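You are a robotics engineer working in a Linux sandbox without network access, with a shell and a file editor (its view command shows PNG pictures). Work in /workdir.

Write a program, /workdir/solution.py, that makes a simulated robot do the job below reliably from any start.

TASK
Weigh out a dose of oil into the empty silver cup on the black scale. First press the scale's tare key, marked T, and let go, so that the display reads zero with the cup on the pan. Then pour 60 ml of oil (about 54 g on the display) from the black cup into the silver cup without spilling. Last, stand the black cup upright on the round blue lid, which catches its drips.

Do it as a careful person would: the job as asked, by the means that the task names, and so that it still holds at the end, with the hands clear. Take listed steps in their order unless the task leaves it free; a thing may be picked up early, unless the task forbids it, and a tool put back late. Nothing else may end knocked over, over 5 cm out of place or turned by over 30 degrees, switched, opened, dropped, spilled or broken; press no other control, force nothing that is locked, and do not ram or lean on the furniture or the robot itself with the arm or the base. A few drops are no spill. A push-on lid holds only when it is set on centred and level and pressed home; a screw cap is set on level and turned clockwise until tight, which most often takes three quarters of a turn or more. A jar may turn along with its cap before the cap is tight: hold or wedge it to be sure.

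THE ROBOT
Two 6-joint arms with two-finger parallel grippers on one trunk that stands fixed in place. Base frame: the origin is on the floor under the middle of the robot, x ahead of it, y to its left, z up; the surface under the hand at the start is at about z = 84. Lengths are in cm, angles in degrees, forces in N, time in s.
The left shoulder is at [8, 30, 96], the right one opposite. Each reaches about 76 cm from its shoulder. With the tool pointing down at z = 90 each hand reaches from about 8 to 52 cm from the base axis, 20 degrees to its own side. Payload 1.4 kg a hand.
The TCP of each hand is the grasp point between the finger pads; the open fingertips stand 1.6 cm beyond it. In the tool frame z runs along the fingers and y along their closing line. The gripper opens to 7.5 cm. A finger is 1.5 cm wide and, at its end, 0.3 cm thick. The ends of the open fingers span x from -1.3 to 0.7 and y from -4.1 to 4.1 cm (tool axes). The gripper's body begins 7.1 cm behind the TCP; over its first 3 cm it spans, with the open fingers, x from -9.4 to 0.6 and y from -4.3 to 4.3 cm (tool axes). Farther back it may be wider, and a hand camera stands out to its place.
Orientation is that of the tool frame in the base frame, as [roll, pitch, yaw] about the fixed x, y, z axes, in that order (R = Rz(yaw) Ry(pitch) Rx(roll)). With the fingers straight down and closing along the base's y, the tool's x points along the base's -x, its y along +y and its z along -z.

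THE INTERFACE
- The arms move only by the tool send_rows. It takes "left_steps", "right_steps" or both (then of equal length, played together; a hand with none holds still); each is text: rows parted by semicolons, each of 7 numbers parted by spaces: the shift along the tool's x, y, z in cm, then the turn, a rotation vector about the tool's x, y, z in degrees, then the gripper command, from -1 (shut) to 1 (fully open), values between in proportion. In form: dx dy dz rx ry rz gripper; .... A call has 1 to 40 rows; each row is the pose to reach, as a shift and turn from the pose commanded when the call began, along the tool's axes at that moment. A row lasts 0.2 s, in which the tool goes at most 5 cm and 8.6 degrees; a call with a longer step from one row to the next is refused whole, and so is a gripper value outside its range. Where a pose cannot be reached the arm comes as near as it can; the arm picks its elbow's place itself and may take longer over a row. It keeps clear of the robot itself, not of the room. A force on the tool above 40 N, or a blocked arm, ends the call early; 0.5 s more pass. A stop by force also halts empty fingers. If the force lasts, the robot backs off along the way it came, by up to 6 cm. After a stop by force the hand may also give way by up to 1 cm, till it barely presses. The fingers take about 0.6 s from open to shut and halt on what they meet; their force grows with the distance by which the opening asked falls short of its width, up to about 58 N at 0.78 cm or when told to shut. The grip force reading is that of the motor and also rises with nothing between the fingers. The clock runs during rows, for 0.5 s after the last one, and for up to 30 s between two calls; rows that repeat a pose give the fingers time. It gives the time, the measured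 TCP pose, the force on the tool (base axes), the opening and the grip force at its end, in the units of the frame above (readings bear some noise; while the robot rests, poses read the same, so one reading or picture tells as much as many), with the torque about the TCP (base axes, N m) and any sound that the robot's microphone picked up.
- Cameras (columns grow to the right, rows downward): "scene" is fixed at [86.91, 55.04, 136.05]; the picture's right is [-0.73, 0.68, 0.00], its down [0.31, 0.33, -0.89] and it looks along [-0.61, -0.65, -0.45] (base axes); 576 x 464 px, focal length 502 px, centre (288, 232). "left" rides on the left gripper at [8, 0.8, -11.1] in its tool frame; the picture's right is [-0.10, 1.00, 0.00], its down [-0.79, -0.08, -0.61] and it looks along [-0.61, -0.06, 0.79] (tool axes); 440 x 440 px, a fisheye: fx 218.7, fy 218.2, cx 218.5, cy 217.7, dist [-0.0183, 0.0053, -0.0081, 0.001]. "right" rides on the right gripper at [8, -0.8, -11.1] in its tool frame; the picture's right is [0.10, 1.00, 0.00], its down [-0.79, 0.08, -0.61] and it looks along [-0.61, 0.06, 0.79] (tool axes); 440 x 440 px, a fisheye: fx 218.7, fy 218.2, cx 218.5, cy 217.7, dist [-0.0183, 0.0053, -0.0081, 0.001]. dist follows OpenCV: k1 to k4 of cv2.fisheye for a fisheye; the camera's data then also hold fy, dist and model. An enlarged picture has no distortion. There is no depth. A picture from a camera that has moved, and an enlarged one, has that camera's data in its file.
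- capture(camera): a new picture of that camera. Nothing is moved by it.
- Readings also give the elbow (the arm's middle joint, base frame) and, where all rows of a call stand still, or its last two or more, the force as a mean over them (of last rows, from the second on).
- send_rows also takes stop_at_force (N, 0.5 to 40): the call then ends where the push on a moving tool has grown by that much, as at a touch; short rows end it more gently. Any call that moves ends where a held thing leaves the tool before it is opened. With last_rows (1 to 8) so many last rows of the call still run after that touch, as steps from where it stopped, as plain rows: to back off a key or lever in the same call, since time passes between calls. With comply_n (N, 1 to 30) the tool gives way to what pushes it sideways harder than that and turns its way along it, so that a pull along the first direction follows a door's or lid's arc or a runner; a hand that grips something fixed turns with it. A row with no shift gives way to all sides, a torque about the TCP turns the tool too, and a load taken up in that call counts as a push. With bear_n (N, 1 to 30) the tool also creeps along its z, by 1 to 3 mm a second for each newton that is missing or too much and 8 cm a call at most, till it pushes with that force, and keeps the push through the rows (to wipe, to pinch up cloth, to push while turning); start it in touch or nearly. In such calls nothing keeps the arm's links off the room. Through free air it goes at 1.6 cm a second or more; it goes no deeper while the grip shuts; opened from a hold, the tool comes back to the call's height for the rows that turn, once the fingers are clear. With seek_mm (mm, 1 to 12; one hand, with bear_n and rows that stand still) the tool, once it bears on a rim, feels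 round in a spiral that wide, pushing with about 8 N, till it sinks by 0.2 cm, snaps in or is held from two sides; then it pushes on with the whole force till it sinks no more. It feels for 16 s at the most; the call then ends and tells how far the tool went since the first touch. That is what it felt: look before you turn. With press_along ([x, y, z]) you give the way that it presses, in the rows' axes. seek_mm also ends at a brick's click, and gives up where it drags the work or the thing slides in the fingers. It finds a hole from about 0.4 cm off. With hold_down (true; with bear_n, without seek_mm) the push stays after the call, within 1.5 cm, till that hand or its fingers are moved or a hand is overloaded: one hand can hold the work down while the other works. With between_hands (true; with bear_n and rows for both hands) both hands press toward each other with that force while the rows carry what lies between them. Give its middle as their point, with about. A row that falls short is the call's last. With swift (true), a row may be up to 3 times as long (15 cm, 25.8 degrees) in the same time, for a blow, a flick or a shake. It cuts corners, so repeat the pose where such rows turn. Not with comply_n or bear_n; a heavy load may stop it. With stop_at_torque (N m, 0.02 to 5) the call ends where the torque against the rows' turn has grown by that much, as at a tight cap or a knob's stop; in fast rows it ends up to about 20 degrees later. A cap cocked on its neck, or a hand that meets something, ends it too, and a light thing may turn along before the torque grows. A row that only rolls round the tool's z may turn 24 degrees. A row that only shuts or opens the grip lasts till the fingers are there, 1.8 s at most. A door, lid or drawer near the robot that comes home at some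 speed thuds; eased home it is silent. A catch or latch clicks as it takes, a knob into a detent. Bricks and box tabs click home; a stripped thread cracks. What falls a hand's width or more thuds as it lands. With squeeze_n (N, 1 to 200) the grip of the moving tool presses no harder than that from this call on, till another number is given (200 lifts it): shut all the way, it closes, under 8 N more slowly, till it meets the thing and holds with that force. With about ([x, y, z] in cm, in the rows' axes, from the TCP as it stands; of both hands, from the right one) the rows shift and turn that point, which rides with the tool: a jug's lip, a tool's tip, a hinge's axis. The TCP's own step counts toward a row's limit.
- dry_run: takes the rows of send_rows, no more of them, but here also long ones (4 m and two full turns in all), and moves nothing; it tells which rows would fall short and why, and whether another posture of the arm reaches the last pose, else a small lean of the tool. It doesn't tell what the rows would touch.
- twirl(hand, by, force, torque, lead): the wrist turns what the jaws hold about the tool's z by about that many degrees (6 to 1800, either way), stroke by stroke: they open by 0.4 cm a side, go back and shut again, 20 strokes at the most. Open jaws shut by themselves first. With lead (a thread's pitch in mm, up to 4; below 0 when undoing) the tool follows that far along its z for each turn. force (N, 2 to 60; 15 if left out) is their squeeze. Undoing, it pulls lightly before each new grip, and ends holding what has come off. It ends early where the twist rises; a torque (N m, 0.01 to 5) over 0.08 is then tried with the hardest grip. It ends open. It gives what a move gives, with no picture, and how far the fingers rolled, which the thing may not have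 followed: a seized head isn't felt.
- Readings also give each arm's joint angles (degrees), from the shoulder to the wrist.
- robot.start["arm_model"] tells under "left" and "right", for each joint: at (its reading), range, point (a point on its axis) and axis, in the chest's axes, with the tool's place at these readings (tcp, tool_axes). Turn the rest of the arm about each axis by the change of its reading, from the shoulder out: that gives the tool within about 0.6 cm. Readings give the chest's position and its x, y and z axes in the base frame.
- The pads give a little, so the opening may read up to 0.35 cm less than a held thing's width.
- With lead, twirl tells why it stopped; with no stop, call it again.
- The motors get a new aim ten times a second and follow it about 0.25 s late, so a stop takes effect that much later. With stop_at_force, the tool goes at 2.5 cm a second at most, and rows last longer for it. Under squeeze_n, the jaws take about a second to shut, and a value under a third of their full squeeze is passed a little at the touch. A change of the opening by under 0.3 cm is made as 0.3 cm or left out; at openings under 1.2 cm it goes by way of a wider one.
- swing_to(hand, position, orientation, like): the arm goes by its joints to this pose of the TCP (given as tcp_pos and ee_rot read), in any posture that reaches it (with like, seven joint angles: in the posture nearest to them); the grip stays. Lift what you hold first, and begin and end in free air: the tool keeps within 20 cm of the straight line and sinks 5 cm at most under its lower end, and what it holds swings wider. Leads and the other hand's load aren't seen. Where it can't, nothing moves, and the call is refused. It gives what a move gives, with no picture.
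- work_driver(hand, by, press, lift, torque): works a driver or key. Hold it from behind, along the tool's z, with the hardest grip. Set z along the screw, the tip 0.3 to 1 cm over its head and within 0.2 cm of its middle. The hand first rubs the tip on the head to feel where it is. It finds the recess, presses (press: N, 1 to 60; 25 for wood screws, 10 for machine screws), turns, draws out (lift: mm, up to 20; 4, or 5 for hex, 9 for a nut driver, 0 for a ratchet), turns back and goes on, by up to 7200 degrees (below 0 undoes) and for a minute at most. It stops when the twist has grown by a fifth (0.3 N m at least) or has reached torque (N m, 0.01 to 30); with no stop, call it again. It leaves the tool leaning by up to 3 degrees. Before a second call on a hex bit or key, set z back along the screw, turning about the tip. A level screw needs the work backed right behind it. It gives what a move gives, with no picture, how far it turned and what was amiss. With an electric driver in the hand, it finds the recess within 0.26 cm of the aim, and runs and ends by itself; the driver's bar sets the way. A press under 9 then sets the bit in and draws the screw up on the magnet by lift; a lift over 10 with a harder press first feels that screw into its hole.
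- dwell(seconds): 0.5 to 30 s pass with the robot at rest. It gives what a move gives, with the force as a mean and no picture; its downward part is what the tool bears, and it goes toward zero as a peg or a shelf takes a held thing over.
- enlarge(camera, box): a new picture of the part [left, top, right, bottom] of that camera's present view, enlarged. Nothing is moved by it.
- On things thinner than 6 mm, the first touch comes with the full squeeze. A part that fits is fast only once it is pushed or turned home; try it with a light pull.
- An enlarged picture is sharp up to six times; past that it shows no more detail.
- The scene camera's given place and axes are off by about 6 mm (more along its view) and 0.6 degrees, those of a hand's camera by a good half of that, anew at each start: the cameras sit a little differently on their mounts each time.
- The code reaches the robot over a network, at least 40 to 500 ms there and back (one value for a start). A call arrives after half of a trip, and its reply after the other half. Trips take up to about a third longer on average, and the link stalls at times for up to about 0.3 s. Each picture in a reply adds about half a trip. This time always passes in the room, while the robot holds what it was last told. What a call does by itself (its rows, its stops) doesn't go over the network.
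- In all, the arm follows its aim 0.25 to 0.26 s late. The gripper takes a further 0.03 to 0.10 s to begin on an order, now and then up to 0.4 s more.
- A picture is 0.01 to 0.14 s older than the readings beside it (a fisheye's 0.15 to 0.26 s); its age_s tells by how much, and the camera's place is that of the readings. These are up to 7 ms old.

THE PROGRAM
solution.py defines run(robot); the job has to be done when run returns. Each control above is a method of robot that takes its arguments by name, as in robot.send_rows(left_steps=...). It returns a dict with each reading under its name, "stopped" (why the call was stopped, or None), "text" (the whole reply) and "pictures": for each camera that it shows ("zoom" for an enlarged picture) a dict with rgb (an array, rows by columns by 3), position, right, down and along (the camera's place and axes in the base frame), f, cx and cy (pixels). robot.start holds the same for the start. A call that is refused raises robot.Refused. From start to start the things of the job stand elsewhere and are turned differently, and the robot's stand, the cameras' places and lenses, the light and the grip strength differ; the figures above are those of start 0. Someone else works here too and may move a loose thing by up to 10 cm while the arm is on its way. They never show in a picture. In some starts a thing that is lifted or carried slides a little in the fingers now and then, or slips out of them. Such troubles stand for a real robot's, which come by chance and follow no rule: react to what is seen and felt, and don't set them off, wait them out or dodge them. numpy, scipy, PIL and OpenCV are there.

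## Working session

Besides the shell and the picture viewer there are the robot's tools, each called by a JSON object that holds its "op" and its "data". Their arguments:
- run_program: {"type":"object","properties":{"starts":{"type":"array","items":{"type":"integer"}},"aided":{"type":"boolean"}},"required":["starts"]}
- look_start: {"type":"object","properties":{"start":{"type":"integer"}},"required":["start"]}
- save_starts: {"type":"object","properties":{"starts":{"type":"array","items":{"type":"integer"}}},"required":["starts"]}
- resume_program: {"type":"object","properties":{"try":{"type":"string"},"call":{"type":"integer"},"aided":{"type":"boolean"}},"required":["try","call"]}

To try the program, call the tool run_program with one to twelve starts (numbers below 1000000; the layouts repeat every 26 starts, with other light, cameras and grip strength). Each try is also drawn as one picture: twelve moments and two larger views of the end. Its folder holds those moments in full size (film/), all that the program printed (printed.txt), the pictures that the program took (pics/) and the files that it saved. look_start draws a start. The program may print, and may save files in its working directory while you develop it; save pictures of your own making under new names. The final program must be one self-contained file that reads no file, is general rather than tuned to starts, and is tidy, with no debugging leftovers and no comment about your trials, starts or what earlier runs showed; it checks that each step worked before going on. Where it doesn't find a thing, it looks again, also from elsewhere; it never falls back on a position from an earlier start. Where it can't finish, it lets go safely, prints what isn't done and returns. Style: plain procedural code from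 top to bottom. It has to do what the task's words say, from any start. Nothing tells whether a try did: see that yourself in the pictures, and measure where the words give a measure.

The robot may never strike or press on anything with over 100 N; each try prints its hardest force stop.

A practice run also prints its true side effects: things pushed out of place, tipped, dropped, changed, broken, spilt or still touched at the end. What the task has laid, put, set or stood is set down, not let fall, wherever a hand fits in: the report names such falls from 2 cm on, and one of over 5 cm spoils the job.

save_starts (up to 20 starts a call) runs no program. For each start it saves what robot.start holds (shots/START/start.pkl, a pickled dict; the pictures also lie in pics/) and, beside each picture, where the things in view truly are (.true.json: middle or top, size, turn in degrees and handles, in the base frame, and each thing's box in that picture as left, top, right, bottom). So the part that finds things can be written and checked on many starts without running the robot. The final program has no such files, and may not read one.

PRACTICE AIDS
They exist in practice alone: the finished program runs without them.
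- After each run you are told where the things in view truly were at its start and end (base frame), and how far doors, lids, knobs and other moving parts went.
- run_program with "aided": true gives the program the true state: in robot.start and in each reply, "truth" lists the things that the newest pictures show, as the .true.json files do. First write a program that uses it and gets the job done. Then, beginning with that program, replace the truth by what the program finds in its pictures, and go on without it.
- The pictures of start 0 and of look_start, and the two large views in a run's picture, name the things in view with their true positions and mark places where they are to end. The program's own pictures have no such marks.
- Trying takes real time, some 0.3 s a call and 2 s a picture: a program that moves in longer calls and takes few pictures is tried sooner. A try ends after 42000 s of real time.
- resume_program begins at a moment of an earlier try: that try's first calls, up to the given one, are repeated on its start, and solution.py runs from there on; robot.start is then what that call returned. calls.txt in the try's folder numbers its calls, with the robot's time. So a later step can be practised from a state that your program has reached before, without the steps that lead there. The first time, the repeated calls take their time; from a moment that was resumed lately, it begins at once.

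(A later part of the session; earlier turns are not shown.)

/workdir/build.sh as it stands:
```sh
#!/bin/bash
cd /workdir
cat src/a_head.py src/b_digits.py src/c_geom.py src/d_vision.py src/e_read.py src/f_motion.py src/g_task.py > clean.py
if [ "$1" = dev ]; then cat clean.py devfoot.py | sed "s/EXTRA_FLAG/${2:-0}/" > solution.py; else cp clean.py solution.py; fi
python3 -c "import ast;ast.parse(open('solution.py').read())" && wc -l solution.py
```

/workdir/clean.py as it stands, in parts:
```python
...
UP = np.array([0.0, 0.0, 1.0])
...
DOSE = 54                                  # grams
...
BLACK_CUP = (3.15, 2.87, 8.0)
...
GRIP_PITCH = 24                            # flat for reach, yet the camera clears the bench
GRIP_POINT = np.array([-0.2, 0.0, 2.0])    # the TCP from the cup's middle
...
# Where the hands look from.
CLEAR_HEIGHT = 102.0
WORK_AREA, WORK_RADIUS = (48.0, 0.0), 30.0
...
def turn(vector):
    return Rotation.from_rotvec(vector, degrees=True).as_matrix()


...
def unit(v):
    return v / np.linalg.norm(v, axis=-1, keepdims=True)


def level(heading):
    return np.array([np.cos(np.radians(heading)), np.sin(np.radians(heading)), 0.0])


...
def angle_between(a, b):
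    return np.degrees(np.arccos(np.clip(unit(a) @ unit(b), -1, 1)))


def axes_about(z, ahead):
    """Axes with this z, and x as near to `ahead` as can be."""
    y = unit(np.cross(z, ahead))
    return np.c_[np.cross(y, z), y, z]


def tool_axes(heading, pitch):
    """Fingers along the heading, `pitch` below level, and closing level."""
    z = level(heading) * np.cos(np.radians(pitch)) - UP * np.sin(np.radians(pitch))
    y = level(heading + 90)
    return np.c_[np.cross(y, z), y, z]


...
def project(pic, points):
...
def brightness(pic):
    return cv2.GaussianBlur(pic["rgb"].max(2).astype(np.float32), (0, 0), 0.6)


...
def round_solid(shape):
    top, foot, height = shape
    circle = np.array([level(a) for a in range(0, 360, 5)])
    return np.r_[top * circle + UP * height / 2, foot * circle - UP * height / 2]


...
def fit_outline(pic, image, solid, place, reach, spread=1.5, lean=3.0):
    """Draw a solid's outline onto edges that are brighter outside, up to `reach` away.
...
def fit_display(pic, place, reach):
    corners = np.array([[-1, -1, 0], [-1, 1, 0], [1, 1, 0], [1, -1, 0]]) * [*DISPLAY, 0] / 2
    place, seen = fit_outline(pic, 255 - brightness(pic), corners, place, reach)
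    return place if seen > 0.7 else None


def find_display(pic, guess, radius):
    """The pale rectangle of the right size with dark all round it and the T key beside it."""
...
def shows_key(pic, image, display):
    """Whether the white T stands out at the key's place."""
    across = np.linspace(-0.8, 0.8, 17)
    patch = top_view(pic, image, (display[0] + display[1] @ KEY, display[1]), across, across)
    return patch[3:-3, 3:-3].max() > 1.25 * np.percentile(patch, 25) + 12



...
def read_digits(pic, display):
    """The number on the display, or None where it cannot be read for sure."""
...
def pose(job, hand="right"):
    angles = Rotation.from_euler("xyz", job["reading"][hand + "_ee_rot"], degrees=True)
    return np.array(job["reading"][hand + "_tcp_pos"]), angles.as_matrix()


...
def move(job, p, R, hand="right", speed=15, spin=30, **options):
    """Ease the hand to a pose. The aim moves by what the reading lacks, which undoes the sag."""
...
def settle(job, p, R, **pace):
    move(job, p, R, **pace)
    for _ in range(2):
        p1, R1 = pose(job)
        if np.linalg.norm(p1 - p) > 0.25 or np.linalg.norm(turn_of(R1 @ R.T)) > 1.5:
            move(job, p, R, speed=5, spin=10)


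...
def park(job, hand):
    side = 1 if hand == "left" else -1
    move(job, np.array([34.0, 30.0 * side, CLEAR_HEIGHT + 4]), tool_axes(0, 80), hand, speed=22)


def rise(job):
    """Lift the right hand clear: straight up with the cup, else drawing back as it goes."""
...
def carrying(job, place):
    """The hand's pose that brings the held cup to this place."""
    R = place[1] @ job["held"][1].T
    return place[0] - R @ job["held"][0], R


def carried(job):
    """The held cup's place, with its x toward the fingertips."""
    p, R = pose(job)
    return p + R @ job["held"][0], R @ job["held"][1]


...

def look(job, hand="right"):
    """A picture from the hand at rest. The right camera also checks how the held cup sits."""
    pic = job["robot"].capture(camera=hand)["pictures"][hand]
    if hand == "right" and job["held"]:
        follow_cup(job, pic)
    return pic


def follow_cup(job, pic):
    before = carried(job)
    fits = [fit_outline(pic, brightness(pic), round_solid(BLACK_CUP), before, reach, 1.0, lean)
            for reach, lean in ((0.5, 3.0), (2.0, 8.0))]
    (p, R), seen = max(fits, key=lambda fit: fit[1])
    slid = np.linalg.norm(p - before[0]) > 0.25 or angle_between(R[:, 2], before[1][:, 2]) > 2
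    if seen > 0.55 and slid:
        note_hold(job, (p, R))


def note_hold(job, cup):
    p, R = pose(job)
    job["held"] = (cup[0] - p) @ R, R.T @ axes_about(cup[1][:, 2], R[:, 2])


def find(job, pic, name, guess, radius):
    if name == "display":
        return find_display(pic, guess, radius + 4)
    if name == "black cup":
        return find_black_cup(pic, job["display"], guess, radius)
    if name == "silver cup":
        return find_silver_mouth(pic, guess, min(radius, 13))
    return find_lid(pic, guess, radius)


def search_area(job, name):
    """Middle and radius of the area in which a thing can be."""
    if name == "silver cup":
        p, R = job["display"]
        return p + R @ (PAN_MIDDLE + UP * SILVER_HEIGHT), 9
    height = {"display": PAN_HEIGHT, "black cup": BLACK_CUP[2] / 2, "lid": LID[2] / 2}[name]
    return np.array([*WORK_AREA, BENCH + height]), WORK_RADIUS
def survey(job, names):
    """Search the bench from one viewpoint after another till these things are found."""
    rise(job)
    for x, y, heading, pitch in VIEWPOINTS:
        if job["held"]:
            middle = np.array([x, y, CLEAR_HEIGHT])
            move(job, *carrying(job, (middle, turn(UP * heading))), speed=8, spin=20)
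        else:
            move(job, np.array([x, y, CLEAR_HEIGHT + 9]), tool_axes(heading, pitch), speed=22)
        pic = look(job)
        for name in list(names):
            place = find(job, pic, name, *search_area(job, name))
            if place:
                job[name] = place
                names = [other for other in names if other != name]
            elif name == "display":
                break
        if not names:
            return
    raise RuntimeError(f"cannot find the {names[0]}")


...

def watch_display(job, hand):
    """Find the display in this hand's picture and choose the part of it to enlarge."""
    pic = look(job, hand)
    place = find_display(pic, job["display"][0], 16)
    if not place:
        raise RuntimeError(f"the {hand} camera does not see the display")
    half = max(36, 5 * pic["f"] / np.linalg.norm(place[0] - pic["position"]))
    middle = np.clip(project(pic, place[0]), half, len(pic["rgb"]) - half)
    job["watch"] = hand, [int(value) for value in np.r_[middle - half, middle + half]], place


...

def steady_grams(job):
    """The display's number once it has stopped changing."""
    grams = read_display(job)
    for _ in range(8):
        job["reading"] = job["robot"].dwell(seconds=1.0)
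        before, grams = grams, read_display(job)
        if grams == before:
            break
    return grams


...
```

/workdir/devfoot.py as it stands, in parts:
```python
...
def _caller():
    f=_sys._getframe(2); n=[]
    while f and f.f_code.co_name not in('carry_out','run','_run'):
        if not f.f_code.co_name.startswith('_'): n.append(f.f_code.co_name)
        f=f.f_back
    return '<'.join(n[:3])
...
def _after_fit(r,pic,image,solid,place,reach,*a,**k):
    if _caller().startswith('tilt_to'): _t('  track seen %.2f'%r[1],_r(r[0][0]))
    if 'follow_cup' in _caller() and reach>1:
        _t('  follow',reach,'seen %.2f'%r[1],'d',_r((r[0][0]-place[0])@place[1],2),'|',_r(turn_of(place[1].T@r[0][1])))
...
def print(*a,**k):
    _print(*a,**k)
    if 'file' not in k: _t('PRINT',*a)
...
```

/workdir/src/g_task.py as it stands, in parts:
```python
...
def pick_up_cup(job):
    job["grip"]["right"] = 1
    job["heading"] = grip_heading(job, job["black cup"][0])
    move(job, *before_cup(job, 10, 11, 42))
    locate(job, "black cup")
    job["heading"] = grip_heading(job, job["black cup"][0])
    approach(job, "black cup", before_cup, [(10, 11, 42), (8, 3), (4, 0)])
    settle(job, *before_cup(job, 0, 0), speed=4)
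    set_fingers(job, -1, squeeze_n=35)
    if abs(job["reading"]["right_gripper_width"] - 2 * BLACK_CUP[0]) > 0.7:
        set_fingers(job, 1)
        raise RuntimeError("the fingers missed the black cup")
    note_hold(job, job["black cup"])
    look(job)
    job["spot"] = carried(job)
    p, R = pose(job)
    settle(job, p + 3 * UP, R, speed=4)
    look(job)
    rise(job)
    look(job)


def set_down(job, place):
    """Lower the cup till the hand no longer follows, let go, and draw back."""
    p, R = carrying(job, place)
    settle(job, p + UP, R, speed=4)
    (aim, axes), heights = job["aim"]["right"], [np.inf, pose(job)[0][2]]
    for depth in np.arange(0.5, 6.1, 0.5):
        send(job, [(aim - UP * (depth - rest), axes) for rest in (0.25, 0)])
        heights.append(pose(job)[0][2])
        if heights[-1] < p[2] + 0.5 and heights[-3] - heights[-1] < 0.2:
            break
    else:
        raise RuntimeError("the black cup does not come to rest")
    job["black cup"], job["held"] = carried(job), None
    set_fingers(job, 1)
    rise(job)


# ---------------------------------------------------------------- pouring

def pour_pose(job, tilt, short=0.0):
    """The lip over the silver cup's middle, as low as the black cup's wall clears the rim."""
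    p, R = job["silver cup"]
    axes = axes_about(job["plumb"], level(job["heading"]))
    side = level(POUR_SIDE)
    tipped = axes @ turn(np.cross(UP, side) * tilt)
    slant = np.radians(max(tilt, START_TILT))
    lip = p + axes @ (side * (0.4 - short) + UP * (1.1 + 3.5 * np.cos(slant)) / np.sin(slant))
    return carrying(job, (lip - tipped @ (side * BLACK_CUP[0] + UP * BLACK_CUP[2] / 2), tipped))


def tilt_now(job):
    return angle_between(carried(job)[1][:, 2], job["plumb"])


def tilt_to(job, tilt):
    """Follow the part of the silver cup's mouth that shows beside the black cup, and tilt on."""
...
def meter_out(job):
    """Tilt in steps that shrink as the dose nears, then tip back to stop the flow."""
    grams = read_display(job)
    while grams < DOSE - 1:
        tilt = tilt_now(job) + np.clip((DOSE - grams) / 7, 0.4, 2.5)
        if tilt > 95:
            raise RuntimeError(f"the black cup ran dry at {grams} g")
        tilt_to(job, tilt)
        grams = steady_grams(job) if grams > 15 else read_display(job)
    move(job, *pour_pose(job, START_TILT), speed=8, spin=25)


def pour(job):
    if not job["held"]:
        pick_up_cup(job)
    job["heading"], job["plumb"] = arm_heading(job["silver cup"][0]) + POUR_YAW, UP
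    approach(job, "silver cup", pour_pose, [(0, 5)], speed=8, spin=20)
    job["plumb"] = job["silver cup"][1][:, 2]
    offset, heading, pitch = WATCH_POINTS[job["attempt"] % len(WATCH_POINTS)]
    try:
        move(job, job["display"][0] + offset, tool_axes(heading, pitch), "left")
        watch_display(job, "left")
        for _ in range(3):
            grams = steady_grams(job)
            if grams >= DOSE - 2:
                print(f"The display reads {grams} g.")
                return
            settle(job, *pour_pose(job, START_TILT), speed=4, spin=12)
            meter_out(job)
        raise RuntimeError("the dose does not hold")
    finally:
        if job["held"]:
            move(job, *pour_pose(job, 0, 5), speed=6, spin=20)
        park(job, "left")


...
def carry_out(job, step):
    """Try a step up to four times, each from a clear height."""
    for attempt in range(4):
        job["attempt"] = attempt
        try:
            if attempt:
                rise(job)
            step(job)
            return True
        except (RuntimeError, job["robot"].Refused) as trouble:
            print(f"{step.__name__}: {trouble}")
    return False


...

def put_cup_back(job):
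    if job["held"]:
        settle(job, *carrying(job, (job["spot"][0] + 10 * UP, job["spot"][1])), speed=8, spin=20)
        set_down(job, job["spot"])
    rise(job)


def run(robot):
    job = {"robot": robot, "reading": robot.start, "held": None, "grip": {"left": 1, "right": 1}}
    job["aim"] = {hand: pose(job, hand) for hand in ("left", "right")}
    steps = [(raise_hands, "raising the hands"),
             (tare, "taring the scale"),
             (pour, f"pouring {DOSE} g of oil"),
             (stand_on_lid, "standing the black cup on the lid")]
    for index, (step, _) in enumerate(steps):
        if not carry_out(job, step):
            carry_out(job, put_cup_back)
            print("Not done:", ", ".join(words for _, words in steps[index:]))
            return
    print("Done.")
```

View /workdir/v/a.png

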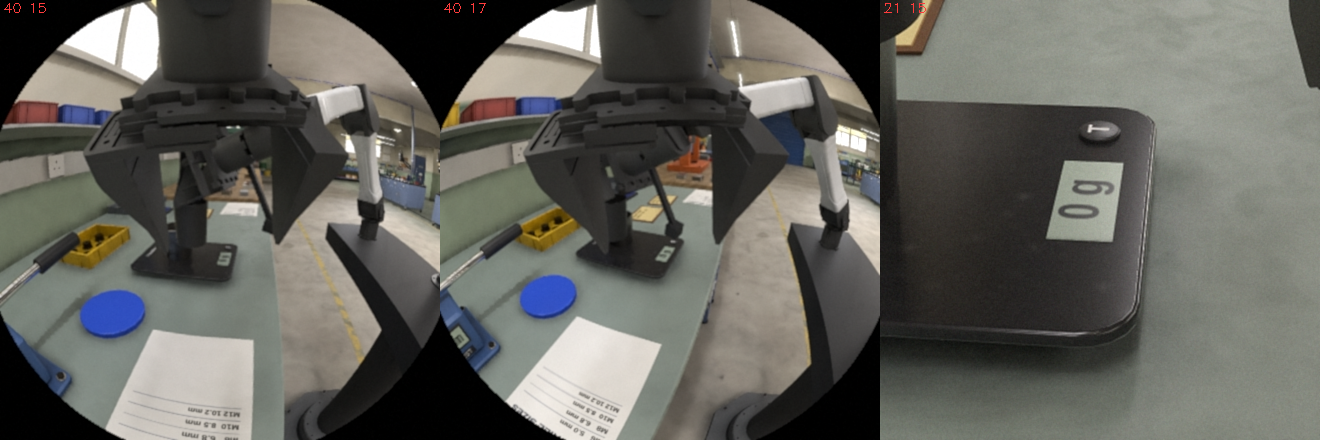

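```bash
cd /workdir && python3 - <<'E'
s=open('src/f_motion.py').read()
old=s[s.index('def look('):s.index('def find(')]
new='''def look(job, hand="right"):
    """A picture from the hand at rest. The right camera also checks how the held cup sits."""
    pic = job["robot"].capture(camera=hand)["pictures"][hand]
    if hand == "right" and job["held"]:
        follow_cup(job, pic)
        if not holds_well(job):
            raise RuntimeError("the black cup has slid too far in the fingers")
    return pic


def follow_cup(job, pic):
    """Note it if the cup has slid along its axis or swung about the line between the pads."""
    (p, R), (tcp, axes) = carried(job), pose(job)
    image, solid = brightness(pic), round_solid(BLACK_CUP)
    place, seen = fit_outline(pic, image, solid, (p, R), 0.7, 1.0)
    if seen < 0.65:
        guesses = [(tcp + swing @ (p - tcp - slide * R[:, 2]), swing @ R)
                   for swing in turn(np.outer([0, -12, 12], axes[:, 1])) for slide in range(-1, 4)]
        other = max((fit_outline(pic, image, solid, guess, 1.0, 1.0, 6.0) for guess in guesses),
                    key=lambda fit: fit[1])
        if other[1] > seen + 0.08:
            place, seen = other
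    shifted = np.linalg.norm(place[0] - p) > 0.25 or angle_between(place[1][:, 2], R[:, 2]) > 2
    if seen > 0.5 and shifted:
        note_hold(job, place)


def note_hold(job, cup):
    p, R = pose(job)
    job["held"] = (cup[0] - p) @ R, R.T @ axes_about(cup[1][:, 2], R[:, 2])


def holds_well(job):
    offset, axes = job["held"]
    strayed = np.linalg.norm(-offset @ axes - GRIP_POINT)
    return strayed < 1.3 and angle_between(axes[:, 2], UP @ tool_axes(0, GRIP_PITCH)) < 14


'''
s=s.replace(old,new)
old=s[s.index('def watch_display'):s.index('def steady_grams')]
new='''def box_round(pic, point, radius):
    half = np.clip(radius * pic["f"] / np.linalg.norm(point - pic["position"]), 36, 150)
    middle = np.clip(project(pic, point), half, len(pic["rgb"]) - half)
    return [int(value) for value in np.r_[middle - half, middle + half]]


def enlarge(job, hand, box):
    return job["robot"].enlarge(camera=hand, box=box)["pictures"]["zoom"]


def watch_display(job, hand):
    """Find the display in this hand's view and choose the part of the view to read."""
    pic, guess = look(job, hand), job["display"][0]
    place = find_display(enlarge(job, hand, box_round(pic, guess, 10)), guess, 12)
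    place = place or find_display(pic, guess, 18)
    if not place:
        raise RuntimeError(f"the {hand} camera does not see the display")
    job["watch"] = hand, box_round(pic, place[0], 5), place


def read_display(job):
    hand, box, place = job["watch"]
    for _ in range(3):
        zoom = enlarge(job, hand, box)
        face = fit_display(zoom, place, 0.7)
        grams = read_digits(zoom, face) if face else None
        if grams is not None:
            return grams
    raise RuntimeError("cannot read the display")


'''
s=s.replace(old,new)
s=s.replace("CLEAR_HEIGHT + 4]","CLEAR_HEIGHT + 2]").replace("CLEAR_HEIGHT + 9]","CLEAR_HEIGHT + 7]")
s=s.replace("middle = np.array([x, y, CLEAR_HEIGHT])","middle = np.array([x, y, CLEAR_HEIGHT - GRIP_POINT[2]])")
open('src/f_motion.py','w').write(s)

s=open('src/a_head.py').read()
s=s.replace("CLEAR_HEIGHT = 102.0","CLEAR_HEIGHT = 104.0")
open('src/a_head.py','w').write(s)
s=open('src/d_vision.py').read()
s=s.replace("1.25 * np.percentile(patch, 25) + 12","1.2 * np.percentile(patch, 25) + 8")
open('src/d_vision.py','w').write(s)

s=open('src/g_task.py').read()
old=s[s.index('    note_hold(job, job["black cup"])'):s.index('def set_down')]
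new='''    note_hold(job, job["black cup"])
    follow_cup(job, look(job))
    job["spot"] = carried(job)
    p, R = pose(job)
    settle(job, p + 3 * UP, R, speed=4)
    look(job)
    rise(job)
    look(job)


'''
s=s.replace(old,new.replace("follow_cup(job, look(job))","look(job)"))
old=s[s.index('def put_cup_back'):s.index('def run(')]
s=s.replace(old,'')
s=s.replace('''# ---------------------------------------------------------------- pouring
''','''def put_cup_back(job):
    """Stand the cup where it was taken from, coming from above if it has left that spot."""
    if job["held"]:
        p, R = job["spot"]
        if np.linalg.norm((carried(job)[0] - p)[:2]) > 2:
            rise(job)
            settle(job, *carrying(job, (p + 12 * UP, R)), speed=8, spin=20)
        set_down(job, job["spot"])


# ---------------------------------------------------------------- pouring
''')
s=s.replace("def pour_pose(job, tilt, short=0.0):","def pour_pose(job, tilt, short=0.0, up=0.0):")
s=s.replace("""    lip = p + axes @ (side * (0.4 - short) + UP * (1.1 + 3.5 * np.cos(slant)) / np.sin(slant))
""","""    gap = (1.1 + 3.5 * np.cos(slant)) / np.sin(slant)
    lip = p + axes @ (side * (0.4 - short) + UP * (gap + up))
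""")
s=s.replace("""    while grams < DOSE - 1:
        tilt = tilt_now(job) + np.clip((DOSE - grams) / 7, 0.4, 2.5)
        if tilt > 95:
            raise RuntimeError(f"the black cup ran dry at {grams} g")
        tilt_to(job, tilt)
""","""    while grams < DOSE:
        tilt = tilt_now(job)
        if tilt > 95:
            raise RuntimeError(f"the black cup ran dry at {grams} g")
        job["drained to"] = max(job["drained to"], tilt)
        dry_step = min(job["drained to"] - 5 - tilt, 8)
        tilt_to(job, tilt + max(np.clip((DOSE - grams) / 7, 0.4, 2.5), dry_step))
""")
s=s.replace("[(0, 5)], speed=8","[(0, 7, 3), (0, 5, 0.5)], speed=8")
s=s.replace("move(job, *pour_pose(job, 0, 5), speed=6","move(job, *pour_pose(job, 0, 5, 1.5), speed=6")
s=s.replace('''    """Try a step up to four times, each from a clear height."""
    for attempt in range(4):
        job["attempt"] = attempt
        try:
            if attempt:
                rise(job)
''','''    """Try a step until it works, each time from a clear height and with no doubtful hold."""
    for attempt in range(6):
        job["attempt"] = attempt
        try:
            if job["held"] and not holds_well(job):
                put_cup_back(job)
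            if attempt:
                rise(job)
''')
s=s.replace('''    job = {"robot": robot, "reading": robot.start, "held": None, "grip": {"left": 1, "right": 1}}
''','''    job = {"robot": robot, "reading": robot.start, "grip": {"left": 1, "right": 1},
           "held": None, "drained to": 0}
''')
open('src/g_task.py','w').write(s)
s=open('devfoot.py').read()
s=s.replace("'follow_cup' in _caller() and reach>1","_caller().startswith('follow_cup') and reach<0.9")
open('devfoot.py','w').write(s)
E
./build.sh dev 0; cat > t4.py <<'E'
import pickle,sys,time
exec(open('clean.py').read())
L=pickle.load(open('runs/011_start40/log.pkl','rb'))
h0=L[12]['held']
for e in L[12:]:
    if e['held'] and e['who'].startswith('look') and 'watch' not in e['who']:
        job={'reading':e['read'],'held':h0}; t=time.time(); follow_cup(job,e['pic'])
        print(e['name'],np.round(-job['held'][0]@job['held'][1],1),holds_well(job),'%.1fs'%(time.time()-t),end='; ')
E
python3 t4.py
```

```text
863 solution.py
12 [-0.1 -0.3  4.8] False 0.1s; 13 [-0.3 -0.3  4.8] False 0.1s; 14 [ 0.1 -0.3  4.7] False 0.1s; 16 [ 0.2 -0.3  4.7] False 0.1s; 22 [-0.1 -0.4  4.8] False 0.1s; 23 [-0.1 -0.4  4.8] False 0.1s; 25 [ 0.1 -0.3  4.7] False 0.1s; 30 [-0.2 -0.4  4.8] False 0.1s; 32 [-0.1 -0.4  4.8] False 0.1s; 34 [-0.1 -0.3  4.8] False 0.1s; 36 [-0.2 -0.3  4.8] False 0.1s; 38 [-0.2 -0.4  4.8] False 0.1s; 41 [-0.4 -0.4  4.8] False 0.1s; 43 [-0.3 -0.5  4.8] False 0.1s; 45 [-0.5 -0.4  4.8] False 0.1s; 47 [-0.5 -0.5  4.8] False 0.1s; 49 [-0.4 -0.5  4.8] False 0.1s; 51 [-0.3 -0.4  4.7] False 0.1s; 54 [-0.4 -0.4  4.8] False 0.1s; 57 [-0.2 -0.4  4.8] False 0.1s; 72 [-0.2 -0.3  4.7] False 0.1s; 83 [-0.3 -0.4  4.8] False 0.1s; 
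```

{"op": "run_program", "data": {"starts": [40,1,2,3,4,5], "aided": true}}

```text
start 40: the program ran to its end; ended at 181 s after 184 calls; force stops 0; side effects: none; picture: runs/012_start40/film.png
truly, at the start (base frame, cm): kitchen scale tare button middle [49.4, -17.5, 85.9], slid to -0.0 (shut 0.0, open 0.2); drip cup middle [42.2, 2.7, 88.0], turned -93.0 degrees; oil cup middle [59.8, -12.0, 89.3], turned 0.0 degrees; grease tub lid middle [65.0, 9.0, 84.6], turned 0.0 degrees; drill chart middle [49.0, 20.0, 84.0], its own corners [[42.2, 9.1, 84.0], [56.9, 9.9, 84.0], [55.8, 30.9, 84.0], [41.1, 30.1, 84.0]], 100% lying open; inspection bench middle drawer middle [55.0, 30.0, 68.2], slid to 0.0 (shut 0.0, open 38.0); counting scale middle [58.0, -12.0, 84.9], turned -90.0 degrees; route card pasted on hardboard middle [65.0, -36.0, 84.2], turned -86.0 degrees; inspection bench right drawer middle [55.0, -17.0, 68.2], slid to 0.0 (shut 0.0, open 38.0); route card pasted on hardboard middle [65.0, -52.0, 84.2], turned -86.0 degrees; clutch tester lever middle [71.0, 18.6, 95.4], turned to -0.0 degrees (shut 0.0, open 70.0); test report middle [49.5, -63.0, 84.0], its own corners [[41.7, -73.2, 84.0], [56.5, -73.8, 84.0], [57.3, -52.8, 84.0], [42.5, -52.2, 84.0]], 100% lying open; rubber stamp middle [80.0, -36.0, 87.9], turned -90.0 degrees
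truly, at the end (base frame, cm): kitchen scale tare button middle [49.4, -17.5, 85.9], slid to -0.0 (shut 0.0, open 0.2); drip cup middle [64.1, 8.3, 89.2], turned -95.0 degrees; oil cup middle [59.8, -12.0, 89.3], turned 0.0 degrees; grease tub lid middle [65.0, 9.0, 84.6], turned 0.0 degrees; drill chart middle [49.0, 20.0, 84.0], its own corners [[42.2, 9.1, 84.0], [56.9, 9.9, 84.0], [55.8, 30.9, 84.0], [41.1, 30.1, 84.0]], 100% lying open; counting scale middle [58.0, -12.0, 84.9], turned -90.0 degrees; clutch tester lever middle [71.0, 18.6, 95.4], turned to -0.0 degrees (shut 0.0, open 70.0); inspection bench middle drawer middle [55.0, 30.0, 68.2], slid to 0.0 (shut 0.0, open 38.0)
truly, parts that move: kitchen scale tare button slides from 0 (shut) to 2 (open) mm: -0 at the start, -0 to 0.3 on the way, -0 at the end; inspection bench middle drawer slides from 0 (shut) to 380 (open) mm: 0 at the start, 0 to 0 on the way, 0 at the end; inspection bench right drawer slides from 0 (shut) to 380 (open) mm: 0 at the start, 0 to 0 on the way, 0 at the end; clutch tester lever turns from 0 (shut) to 70 (open) degrees: -0 at the start, -0 to -0 on the way, -0 at the end
The display reads 56 g.
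Done.

start 1: the program ran to its end; ended at 186 s after 190 calls; force stops 0; side effects: none; picture: runs/012_start1/film.png
truly, at the start (base frame, cm): kitchen scale tare button middle [44.4, -17.5, 85.9], slid to -0.0 (shut 0.0, open 0.2); drip cup middle [38.4, 3.1, 88.0], turned 152.0 degrees; oil cup middle [54.8, -12.0, 89.3], turned 0.0 degrees; grease tub lid middle [60.0, 9.0, 84.6], turned 0.0 degrees; drill chart middle [44.0, 20.0, 84.0], its own corners [[37.2, 9.1, 84.0], [51.9, 9.9, 84.0], [50.8, 30.9, 84.0], [36.1, 30.1, 84.0]], 100% lying open; route card pasted on hardboard middle [60.0, -36.0, 84.2], turned -86.0 degrees; counting scale middle [53.0, -12.0, 84.9], turned -90.0 degrees; inspection bench middle drawer middle [50.0, 30.0, 68.2], slid to 0.0 (shut 0.0, open 38.0); inspection bench right drawer middle [50.0, -17.0, 68.2], slid to 0.0 (shut 0.0, open 38.0); clutch tester lever middle [66.0, 18.6, 95.4], turned to -0.0 degrees (shut 0.0, open 70.0); route card pasted on hardboard middle [60.0, -52.0, 84.2], turned -86.0 degrees; test report middle [44.5, -63.0, 84.0], its own corners [[36.7, -73.2, 84.0], [51.5, -73.8, 84.0], [52.3, -52.8, 84.0], [37.5, -52.2, 84.0]], 100% lying open; rubber stamp middle [75.0, -36.0, 87.9], turned -90.0 degrees
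truly, at the end (base frame, cm): kitchen scale tare button middle [44.4, -17.5, 85.9], slid to -0.0 (shut 0.0, open 0.2); drip cup middle [60.0, 8.8, 89.2], turned 142.0 degrees; oil cup middle [54.8, -12.0, 89.3], turned 0.0 degrees; grease tub lid middle [60.0, 9.0, 84.6], turned 0.0 degrees; drill chart middle [44.0, 20.0, 84.0], its own corners [[37.2, 9.1, 84.0], [51.9, 9.9, 84.0], [50.8, 30.9, 84.0], [36.1, 30.1, 84.0]], 100% lying open; counting scale middle [53.0, -12.0, 84.9], turned -90.0 degrees; clutch tester lever middle [66.0, 18.6, 95.4], turned to -0.0 degrees (shut 0.0, open 70.0); inspection bench middle drawer middle [50.0, 30.0, 68.2], slid to 0.0 (shut 0.0, open 38.0); route card pasted on hardboard middle [60.0, -36.0, 84.2], turned -86.0 degrees
truly, parts that move: kitchen scale tare button slides from 0 (shut) to 2 (open) mm: -0 at the start, -0 to -0 on the way, -0 at the end; inspection bench middle drawer slides from 0 (shut) to 380 (open) mm: 0 at the start, 0 to 0 on the way, 0 at the end; inspection bench right drawer slides from 0 (shut) to 380 (open) mm: 0 at the start, 0 to 0 on the way, 0 at the end; clutch tester lever turns from 0 (shut) to 70 (open) degrees: -0 at the start, -0 to -0 on the way, -0 at the end
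The display reads 55 g.
Done.

start 2: the program ran to its end; ended at 182 s after 180 calls; force stops 0; side effects: none; picture: runs/012_start2/film.png
truly, at the start (base frame, cm): kitchen scale tare button middle [49.4, -17.5, 85.9], slid to -0.0 (shut 0.0, open 0.2); drip cup middle [48.8, 2.3, 88.0], turned 144.0 degrees; oil cup middle [59.8, -12.0, 89.3], turned 0.0 degrees; grease tub lid middle [65.0, 9.0, 84.6], turned 0.0 degrees; drill chart middle [49.0, 20.0, 84.0], its own corners [[42.2, 9.1, 84.0], [56.9, 9.9, 84.0], [55.8, 30.9, 84.0], [41.1, 30.1, 84.0]], 100% lying open; inspection bench middle drawer middle [55.0, 30.0, 68.2], slid to 0.0 (shut 0.0, open 38.0); counting scale middle [58.0, -12.0, 84.9], turned -90.0 degrees; route card pasted on hardboard middle [65.0, -36.0, 84.2], turned -86.0 degrees; inspection bench right drawer middle [55.0, -17.0, 68.2], slid to 0.0 (shut 0.0, open 38.0); clutch tester lever middle [71.0, 18.6, 95.4], turned to -0.0 degrees (shut 0.0, open 70.0); route card pasted on hardboard middle [65.0, -52.0, 84.2], turned -86.0 degrees; test report middle [49.5, -63.0, 84.0], its own corners [[41.7, -73.2, 84.0], [56.5, -73.8, 84.0], [57.3, -52.8, 84.0], [42.5, -52.2, 84.0]], 100% lying open; rubber stamp middle [80.0, -36.0, 87.9], turned -90.0 degrees
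truly, at the end (base frame, cm): kitchen scale tare button middle [49.4, -17.5, 85.9], slid to -0.0 (shut 0.0, open 0.2); drip cup middle [65.0, 9.0, 89.2], turned 141.0 degrees; oil cup middle [59.8, -12.0, 89.3], turned 0.0 degrees; grease tub lid middle [65.0, 9.0, 84.6], turned 0.0 degrees; drill chart middle [49.0, 20.0, 84.0], its own corners [[42.2, 9.1, 84.0], [56.9, 9.9, 84.0], [55.8, 30.9, 84.0], [41.1, 30.1, 84.0]], 100% lying open; counting scale middle [58.0, -12.0, 84.9], turned -90.0 degrees; clutch tester lever middle [71.0, 18.6, 95.4], turned to -0.0 degrees (shut 0.0, open 70.0); inspection bench middle drawer middle [55.0, 30.0, 68.2], slid to 0.0 (shut 0.0, open 38.0)
truly, parts that move: kitchen scale tare button slides from 0 (shut) to 2 (open) mm: -0 at the start, -0 to 0.1 on the way, -0 at the end; inspection bench middle drawer slides from 0 (shut) to 380 (open) mm: 0 at the start, 0 to 0 on the way, 0 at the end; inspection bench right drawer slides from 0 (shut) to 380 (open) mm: 0 at the start, 0 to 0 on the way, 0 at the end; clutch tester lever turns from 0 (shut) to 70 (open) degrees: -0 at the start, -0 to -0 on the way, -0 at the end
The display reads 53 g.
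Done.

start 3: the program ran to its end; ended at 201 s after 181 calls; force stops 0; side effects: none; picture: runs/012_start3/film.png
truly, at the start (base frame, cm): kitchen scale tare button middle [44.4, -22.5, 85.9], slid to -0.0 (shut 0.0, open 0.2); drip cup middle [37.0, -6.8, 88.0], turned -101.0 degrees; oil cup middle [54.8, -17.0, 89.3], turned 0.0 degrees; grease tub lid middle [60.0, 4.0, 84.6], turned 0.0 degrees; drill chart middle [44.0, 15.0, 84.0], its own corners [[37.2, 4.1, 84.0], [51.9, 4.9, 84.0], [50.8, 25.9, 84.0], [36.1, 25.1, 84.0]], 100% lying open; counting scale middle [53.0, -17.0, 84.9], turned -90.0 degrees; route card pasted on hardboard middle [60.0, -41.0, 84.2], turned -86.0 degrees; inspection bench middle drawer middle [50.0, 25.0, 68.2], slid to 0.0 (shut 0.0, open 38.0); inspection bench right drawer middle [50.0, -22.0, 68.2], slid to 0.0 (shut 0.0, open 38.0); clutch tester lever middle [66.0, 13.6, 95.4], turned to -0.0 degrees (shut 0.0, open 70.0); route card pasted on hardboard middle [60.0, -57.0, 84.2], turned -86.0 degrees; rubber stamp middle [75.0, -41.0, 87.9], turned -90.0 degrees; test report middle [44.5, -68.0, 84.0], its own corners [[36.7, -78.2, 84.0], [51.5, -78.8, 84.0], [52.3, -57.8, 84.0], [37.5, -57.2, 84.0]], 100% lying open; flange nut middle [78.2, -23.0, 85.2], turned -79.0 degrees; flange nut middle [78.2, -17.0, 85.2], turned -87.0 degrees; flange nut middle [78.2, -11.0, 85.2], turned -70.0 degrees
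truly, at the end (base frame, cm): kitchen scale tare button middle [44.4, -22.5, 85.9], slid to -0.0 (shut 0.0, open 0.2); drip cup middle [60.1, 4.1, 89.2], turned -105.0 degrees; oil cup middle [54.8, -17.0, 89.3], turned 0.0 degrees; grease tub lid middle [60.0, 4.0, 84.6], turned 0.0 degrees; drill chart middle [44.0, 15.0, 84.0], its own corners [[37.2, 4.1, 84.0], [51.9, 4.9, 84.0], [50.8, 25.9, 84.0], [36.1, 25.1, 84.0]], 100% lying open; counting scale middle [53.0, -17.0, 84.9], turned -90.0 degrees; clutch tester lever middle [66.0, 13.6, 95.4], turned to -0.0 degrees (shut 0.0, open 70.0); inspection bench middle drawer middle [50.0, 25.0, 68.2], slid to 0.0 (shut 0.0, open 38.0); route card pasted on hardboard middle [60.0, -41.0, 84.2], turned -86.0 degrees
truly, parts that move: kitchen scale tare button slides from 0 (shut) to 2 (open) mm: -0 at the start, -0 to 1.3 on the way, -0 at the end; inspection bench middle drawer slides from 0 (shut) to 380 (open) mm: 0 at the start, 0 to 0 on the way, 0 at the end; inspection bench right drawer slides from 0 (shut) to 380 (open) mm: 0 at the start, 0 to 0 on the way, 0 at the end; clutch tester lever turns from 0 (shut) to 70 (open) degrees: -0 at the start, -0 to -0 on the way, -0 at the end; second short gas spring rod slides from 0 (shut) to 18 (open) mm: -0 at the start, -0 to -0 on the way, -0 at the end
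The display reads 55 g.
Done.

start 4: the program ran to its end; ended at 169 s after 173 calls; force stops 0; side effects: none; picture: runs/012_start4/film.png
truly, at the start (base frame, cm): kitchen scale tare button middle [39.4, -17.5, 85.9], slid to -0.0 (shut 0.0, open 0.2); drip cup middle [35.1, 4.7, 88.0], turned -86.0 degrees; oil cup middle [49.8, -12.0, 89.3], turned 0.0 degrees; grease tub lid middle [55.0, 9.0, 84.6], turned 0.0 degrees; drill chart middle [39.0, 20.0, 84.0], its own corners [[32.2, 9.1, 84.0], [46.9, 9.9, 84.0], [45.8, 30.9, 84.0], [31.1, 30.1, 84.0]], 100% lying open; route card pasted on hardboard middle [55.0, -36.0, 84.2], turned -86.0 degrees; counting scale middle [48.0, -12.0, 84.9], turned -90.0 degrees; clutch tester lever middle [61.0, 18.6, 95.4], turned to -0.0 degrees (shut 0.0, open 70.0); route card pasted on hardboard middle [55.0, -52.0, 84.2], turned -86.0 degrees; rubber stamp middle [70.0, -36.0, 87.9], turned -90.0 degrees; test report middle [39.5, -63.0, 84.0], its own corners [[31.7, -73.2, 84.0], [46.5, -73.8, 84.0], [47.3, -52.8, 84.0], [32.5, -52.2, 84.0]], 100% lying open; flange nut middle [73.2, -18.0, 85.2], turned -79.0 degrees; ink pad middle [72.0, -50.0, 84.7], turned -90.0 degrees; flange nut middle [73.2, -12.0, 85.2], turned -87.0 degrees; nut tray middle [76.0, -12.0, 86.0], turned -90.0 degrees; flange nut middle [78.8, -18.0, 85.2], turned -78.0 degrees
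truly, at the end (base frame, cm): kitchen scale tare button middle [39.4, -17.5, 85.9], slid to -0.0 (shut 0.0, open 0.2); drip cup middle [55.2, 9.0, 89.2], turned -100.0 degrees; oil cup middle [49.8, -12.0, 89.3], turned 0.0 degrees; grease tub lid middle [55.0, 9.0, 84.6], turned 0.0 degrees; drill chart middle [39.0, 20.0, 84.0], its own corners [[32.2, 9.1, 84.0], [46.9, 9.9, 84.0], [45.8, 30.9, 84.0], [31.1, 30.1, 84.0]], 100% lying open; counting scale middle [48.0, -12.0, 84.9], turned -90.0 degrees; clutch tester lever middle [61.0, 18.6, 95.4], turned to -0.0 degrees (shut 0.0, open 70.0); inspection bench middle drawer middle [45.0, 30.0, 68.2], slid to 0.0 (shut 0.0, open 38.0); route card pasted on hardboard middle [55.0, -36.0, 84.2], turned -86.0 degrees; inspection bench right drawer middle [45.0, -17.0, 68.2], slid to 0.0 (shut 0.0, open 38.0)
truly, parts that move: kitchen scale tare button slides from 0 (shut) to 2 (open) mm: -0 at the start, -0 to -0 on the way, -0 at the end; clutch tester lever turns from 0 (shut) to 70 (open) degrees: -0 at the start, -0 to -0 on the way, -0 at the end; inspection bench middle drawer slides from 0 (shut) to 380 (open) mm: 0 at the start, 0 to 0 on the way, 0 at the end; inspection bench right drawer slides from 0 (shut) to 380 (open) mm: 0 at the start, 0 to 0 on the way, 0 at the end
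The display reads 56 g.
Done.

start 5: the program ran to its end; ended at 205 s after 177 calls; force stops 0; side effects: none; picture: runs/012_start5/film.png
truly, at the start (base frame, cm): kitchen scale tare button middle [39.4, -17.5, 85.9], slid to -0.0 (shut 0.0, open 0.2); drip cup middle [42.2, 3.8, 88.0], turned -161.0 degrees; oil cup middle [49.8, -12.0, 89.3], turned 0.0 degrees; grease tub lid middle [55.0, 9.0, 84.6], turned 0.0 degrees; drill chart middle [39.0, 20.0, 84.0], its own corners [[32.2, 9.1, 84.0], [46.9, 9.9, 84.0], [45.8, 30.9, 84.0], [31.1, 30.1, 84.0]], 100% lying open; route card pasted on hardboard middle [55.0, -36.0, 84.2], turned -86.0 degrees; counting scale middle [48.0, -12.0, 84.9], turned -90.0 degrees; inspection bench middle drawer middle [45.0, 30.0, 68.2], slid to 0.0 (shut 0.0, open 38.0); inspection bench right drawer middle [45.0, -17.0, 68.2], slid to 0.0 (shut 0.0, open 38.0); clutch tester lever middle [61.0, 18.6, 95.4], turned to -0.0 degrees (shut 0.0, open 70.0); route card pasted on hardboard middle [55.0, -52.0, 84.2], turned -86.0 degrees; rubber stamp middle [70.0, -36.0, 87.9], turned -90.0 degrees; test report middle [39.5, -63.0, 84.0], its own corners [[31.7, -73.2, 84.0], [46.5, -73.8, 84.0], [47.3, -52.8, 84.0], [32.5, -52.2, 84.0]], 100% lying open; flange nut middle [73.2, -18.0, 85.2], turned -79.0 degrees; ink pad middle [72.0, -50.0, 84.7], turned -90.0 degrees; nut tray middle [76.0, -12.0, 86.0], turned -90.0 degrees
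truly, at the end (base frame, cm): kitchen scale tare button middle [39.4, -17.5, 85.9], slid to -0.0 (shut 0.0, open 0.2); drip cup middle [55.1, 9.0, 89.2], turned -167.0 degrees; oil cup middle [49.8, -12.0, 89.3], turned 0.0 degrees; grease tub lid middle [55.0, 9.0, 84.6], turned 0.0 degrees; drill chart middle [39.0, 20.0, 84.0], its own corners [[32.2, 9.1, 84.0], [46.9, 9.9, 84.0], [45.8, 30.9, 84.0], [31.1, 30.1, 84.0]], 100% lying open; counting scale middle [48.0, -12.0, 84.9], turned -90.0 degrees; clutch tester lever middle [61.0, 18.6, 95.4], turned to -0.0 degrees (shut 0.0, open 70.0); route card pasted on hardboard middle [55.0, -36.0, 84.2], turned -86.0 degrees; inspection bench middle drawer middle [45.0, 30.0, 68.2], slid to 0.0 (shut 0.0, open 38.0); inspection bench right drawer middle [45.0, -17.0, 68.2], slid to 0.0 (shut 0.0, open 38.0)
truly, parts that move: kitchen scale tare button slides from 0 (shut) to 2 (open) mm: -0 at the start, -0 to 0.7 on the way, -0 at the end; inspection bench middle drawer slides from 0 (shut) to 380 (open) mm: 0 at the start, 0 to 0 on the way, 0 at the end; inspection bench right drawer slides from 0 (shut) to 380 (open) mm: 0 at the start, 0 to 0 on the way, 0 at the end; clutch tester lever turns from 0 (shut) to 70 (open) degrees: -0 at the start, -0 to -0 on the way, -0 at the end
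The display reads 55 g.
Done.
```

```bash
cd /workdir && cat > rep.py <<'E'
import sys,re,pickle,glob,numpy as np
exec(open('clean.py').read())
def report(d,full):
    T=open(d+'/trace.txt').read().split('\n')
    g=[(l.split()[2],l.split()[-1]) for l in T if 'GRAMS' in l and 'tilt' in l]
    seq=[];last=None
    for v,t in g:
        if v=='0': continue
        t=round(float(t)*2)/2
        seq.append((' |%g '%t if last is None or abs(t-last)>0.3 else ',')+v); last=t
    def mn(pat):
        v=[float(m.group(1)) for l in T for m in [re.search(pat,l)] if m]; return '%.2f'%min(v) if v else '-'
    sc=[]
    for l in T:
        if 'GRAMS' in l:
            v=[float(x) for x in l.split('tilt')[0].split()[5:]]; sc+=list(zip(v[::2],v[1::2]))
    sc=np.array(sc) if sc else np.zeros((1,2))
    L=pickle.load(open(d+'/log.pkl','rb')); geo=[]
    for e in L:
        if e['who'].startswith('look<tilt_to') and e['truth']:
            t={x['name']:x for x in e['truth']}
            if 'drip cup' not in t or 'oil cup' not in t: continue
            c=np.array(t['drip cup']['centre']); m=np.array(t['oil cup']['centre'])+[0,0,3.5]; ph=np.radians(t['drip cup']['tilt'])
            ax=carried({'reading':e['read'],'held':e['held']})[1][:,2]; dd=unit(ax*[1,1,0]); ax=dd*np.sin(ph)+UP*np.cos(ph)
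            lip=c+4*ax+3.15*(dd*np.cos(ph)-UP*np.sin(ph))
            rim=m+3.1*np.array([level(a) for a in range(0,360,5)])-c; h=rim@ax; rr=np.linalg.norm(rim-np.outer(h,ax),axis=1)-(3.01+0.035*h)
            cl=np.hypot(np.maximum(rr,0),np.maximum(np.abs(h)-4,0)).min()
            if ph>0.7: geo.append([(lip-m)@dd,(lip-m)@np.cross(UP,dd),cl])
    s=d.split('/')[-1]+' cup '+mn(r'find cup.*seen (\S+)')+' mouth '+mn(r'find mouth.*seen (\S+)')+' lid '+mn(r'find lid.*seen (\S+)')+' follow '+mn(r'follow.*seen (\S+)')+' track '+mn(r'track seen (\S+)')+' ocr %.2f/%.2f'%(sc[:,0].min(),(sc[:,0]-sc[:,1]).min())
    s+=' holds %d stops %d'%(sum('HOLD' in l for l in T),sum('STOP' in l for l in T))+' wide %d'%sum(' r 14 ' in l or ' r 13 ' in l for l in T)
    if geo: geo=np.array(geo); s+=' lip %.1f..%.1f side %.1f..%.1f clear %.1f'%(geo[:,0].min(),geo[:,0].max(),geo[:,1].min(),geo[:,1].max(),geo[:,2].min())
    print(s)
    ex=[l.strip()[:110] for l in T if ('TEXT' in l and 'click' not in l) or ('STOP' in l and 'as was asked' not in l) or 'display None' in l]
    if ex: print('   ',ex[:5])
    if full: print('   ',''.join(seq))
full='-f' in sys.argv
for a in sys.argv[1:]:
    if a!='-f':
        for d in sorted(glob.glob(f'runs/{a}*')): report(d,full)
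E
python3 rep.py -f 012
```

```text
012_start1 cup 0.89 mouth 1.00 lid 0.82 follow 0.45 track 0.29 ocr 0.87/0.06 holds 2 stops 1 wide 0 lip 1.0..1.4 side 1.0..1.2 clear 0.2
     |49.5 2 |52.5 9 |54.5 16 |57 22,27,28,29,30,30 |59.5 30,34,36,37,38,38 |62 39,42,43,44,45,45 |63 45,46,47,47 |64 48,50,51,52,52,53,53 |64.5 53,53 |65 53,54,54 |26.5 55,55
012_start2 cup 0.83 mouth 1.00 lid 0.83 follow 0.50 track 0.31 ocr 0.87/0.06 holds 1 stops 1 wide 0 lip 0.5..0.8 side -0.2..0.1 clear 1.0
    ["15.9   TEXT ['right hand out of reach, approached as far as the arm can: row 14 (row 14: joint 4 at its end (1"]
     |47.5 2 |49.5 7 |52.5 12 |54.5 19 |57.5 28,32,34,35,36,36 |59.5 38,40,41,42,42 |61.5 44,48,49,49 |62 50,51,52,52 |62.5 53,53 |63 54,54 |26.5 53,53
012_start3 cup 0.94 mouth 0.91 lid 0.84 follow 0.48 track 0.31 ocr 0.87/0.06 holds 1 stops 1 wide 0 lip 0.1..0.4 side -0.2..0.1 clear 1.3
     |47.5 2 |50 8 |52.5 15 |54.5 23 |57.5 32,36,37,38,39,40,40 |59 41,42,44,45 |59.5 46,46 |60.5 47,48,49,47,47 |61 47,49,50,50 |62 51,51 |62.5 52,53,53,54,54 |26.5 55,55
012_start4 cup 0.89 mouth 0.90 lid 0.82 follow 0.51 track 0.26 ocr 0.93/0.12 holds 2 stops 1 wide 0 lip 0.4..0.6 side -0.2..0.0 clear 1.2
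     |50 6 |52 13 |54.5 20 |57 27,32,34,35,36,35,35 |59.5 36,39,41,41 |61.5 42,44,45,46,47,47 |62.5 47,49,51,51 |63 52,52 |63.5 53,53,54 |64 55,55 |26.5 56,56
012_start40 cup 0.83 mouth 0.87 lid 0.79 follow 0.49 track 0.30 ocr 0.89/0.07 holds 4 stops 1 wide 0 lip 0.4..0.6 side -0.4..-0.2 clear 1.1
    ["165.2   TEXT ['right hand out of reach, approached as far as the arm can: row 3 (row 3: the arm is stretched; ", "166.5   TEXT ['right hand out of reach, approached as far as the arm can: row 2 (row 2: the arm is stretched; ", "167.5   TEXT ['right hand out of reach, approached as far as the arm can: row 2 (row 2: the arm is stretched; "]
     |49.5 2 |52 9 |54 15 |57 24 |59 31,35,37,39,39 |61.5 41,45,46,46 |62.5 47,48,49,50,50 |63 51,52,52 |63.5 53,53 |64 54,52,52,52,52 |64.5 52,54,55 |65 55 |26.5 56,56
012_start5 cup 0.82 mouth 0.88 lid 0.82 follow 0.56 track 0.38 ocr 0.87/0.07 holds 3 stops 1 wide 0 lip 0.2..0.5 side -0.7..-0.5 clear 1.6
     |49.5 7 |52 15 |54 22 |57 30 |56.5 35,36,37,38,38 |59 37,40,41,42,43,44,44 |60 44,45,46,46 |61.5 47,49,50,51,52,52 |62 52,53,54,55,55 |26 55,55
```

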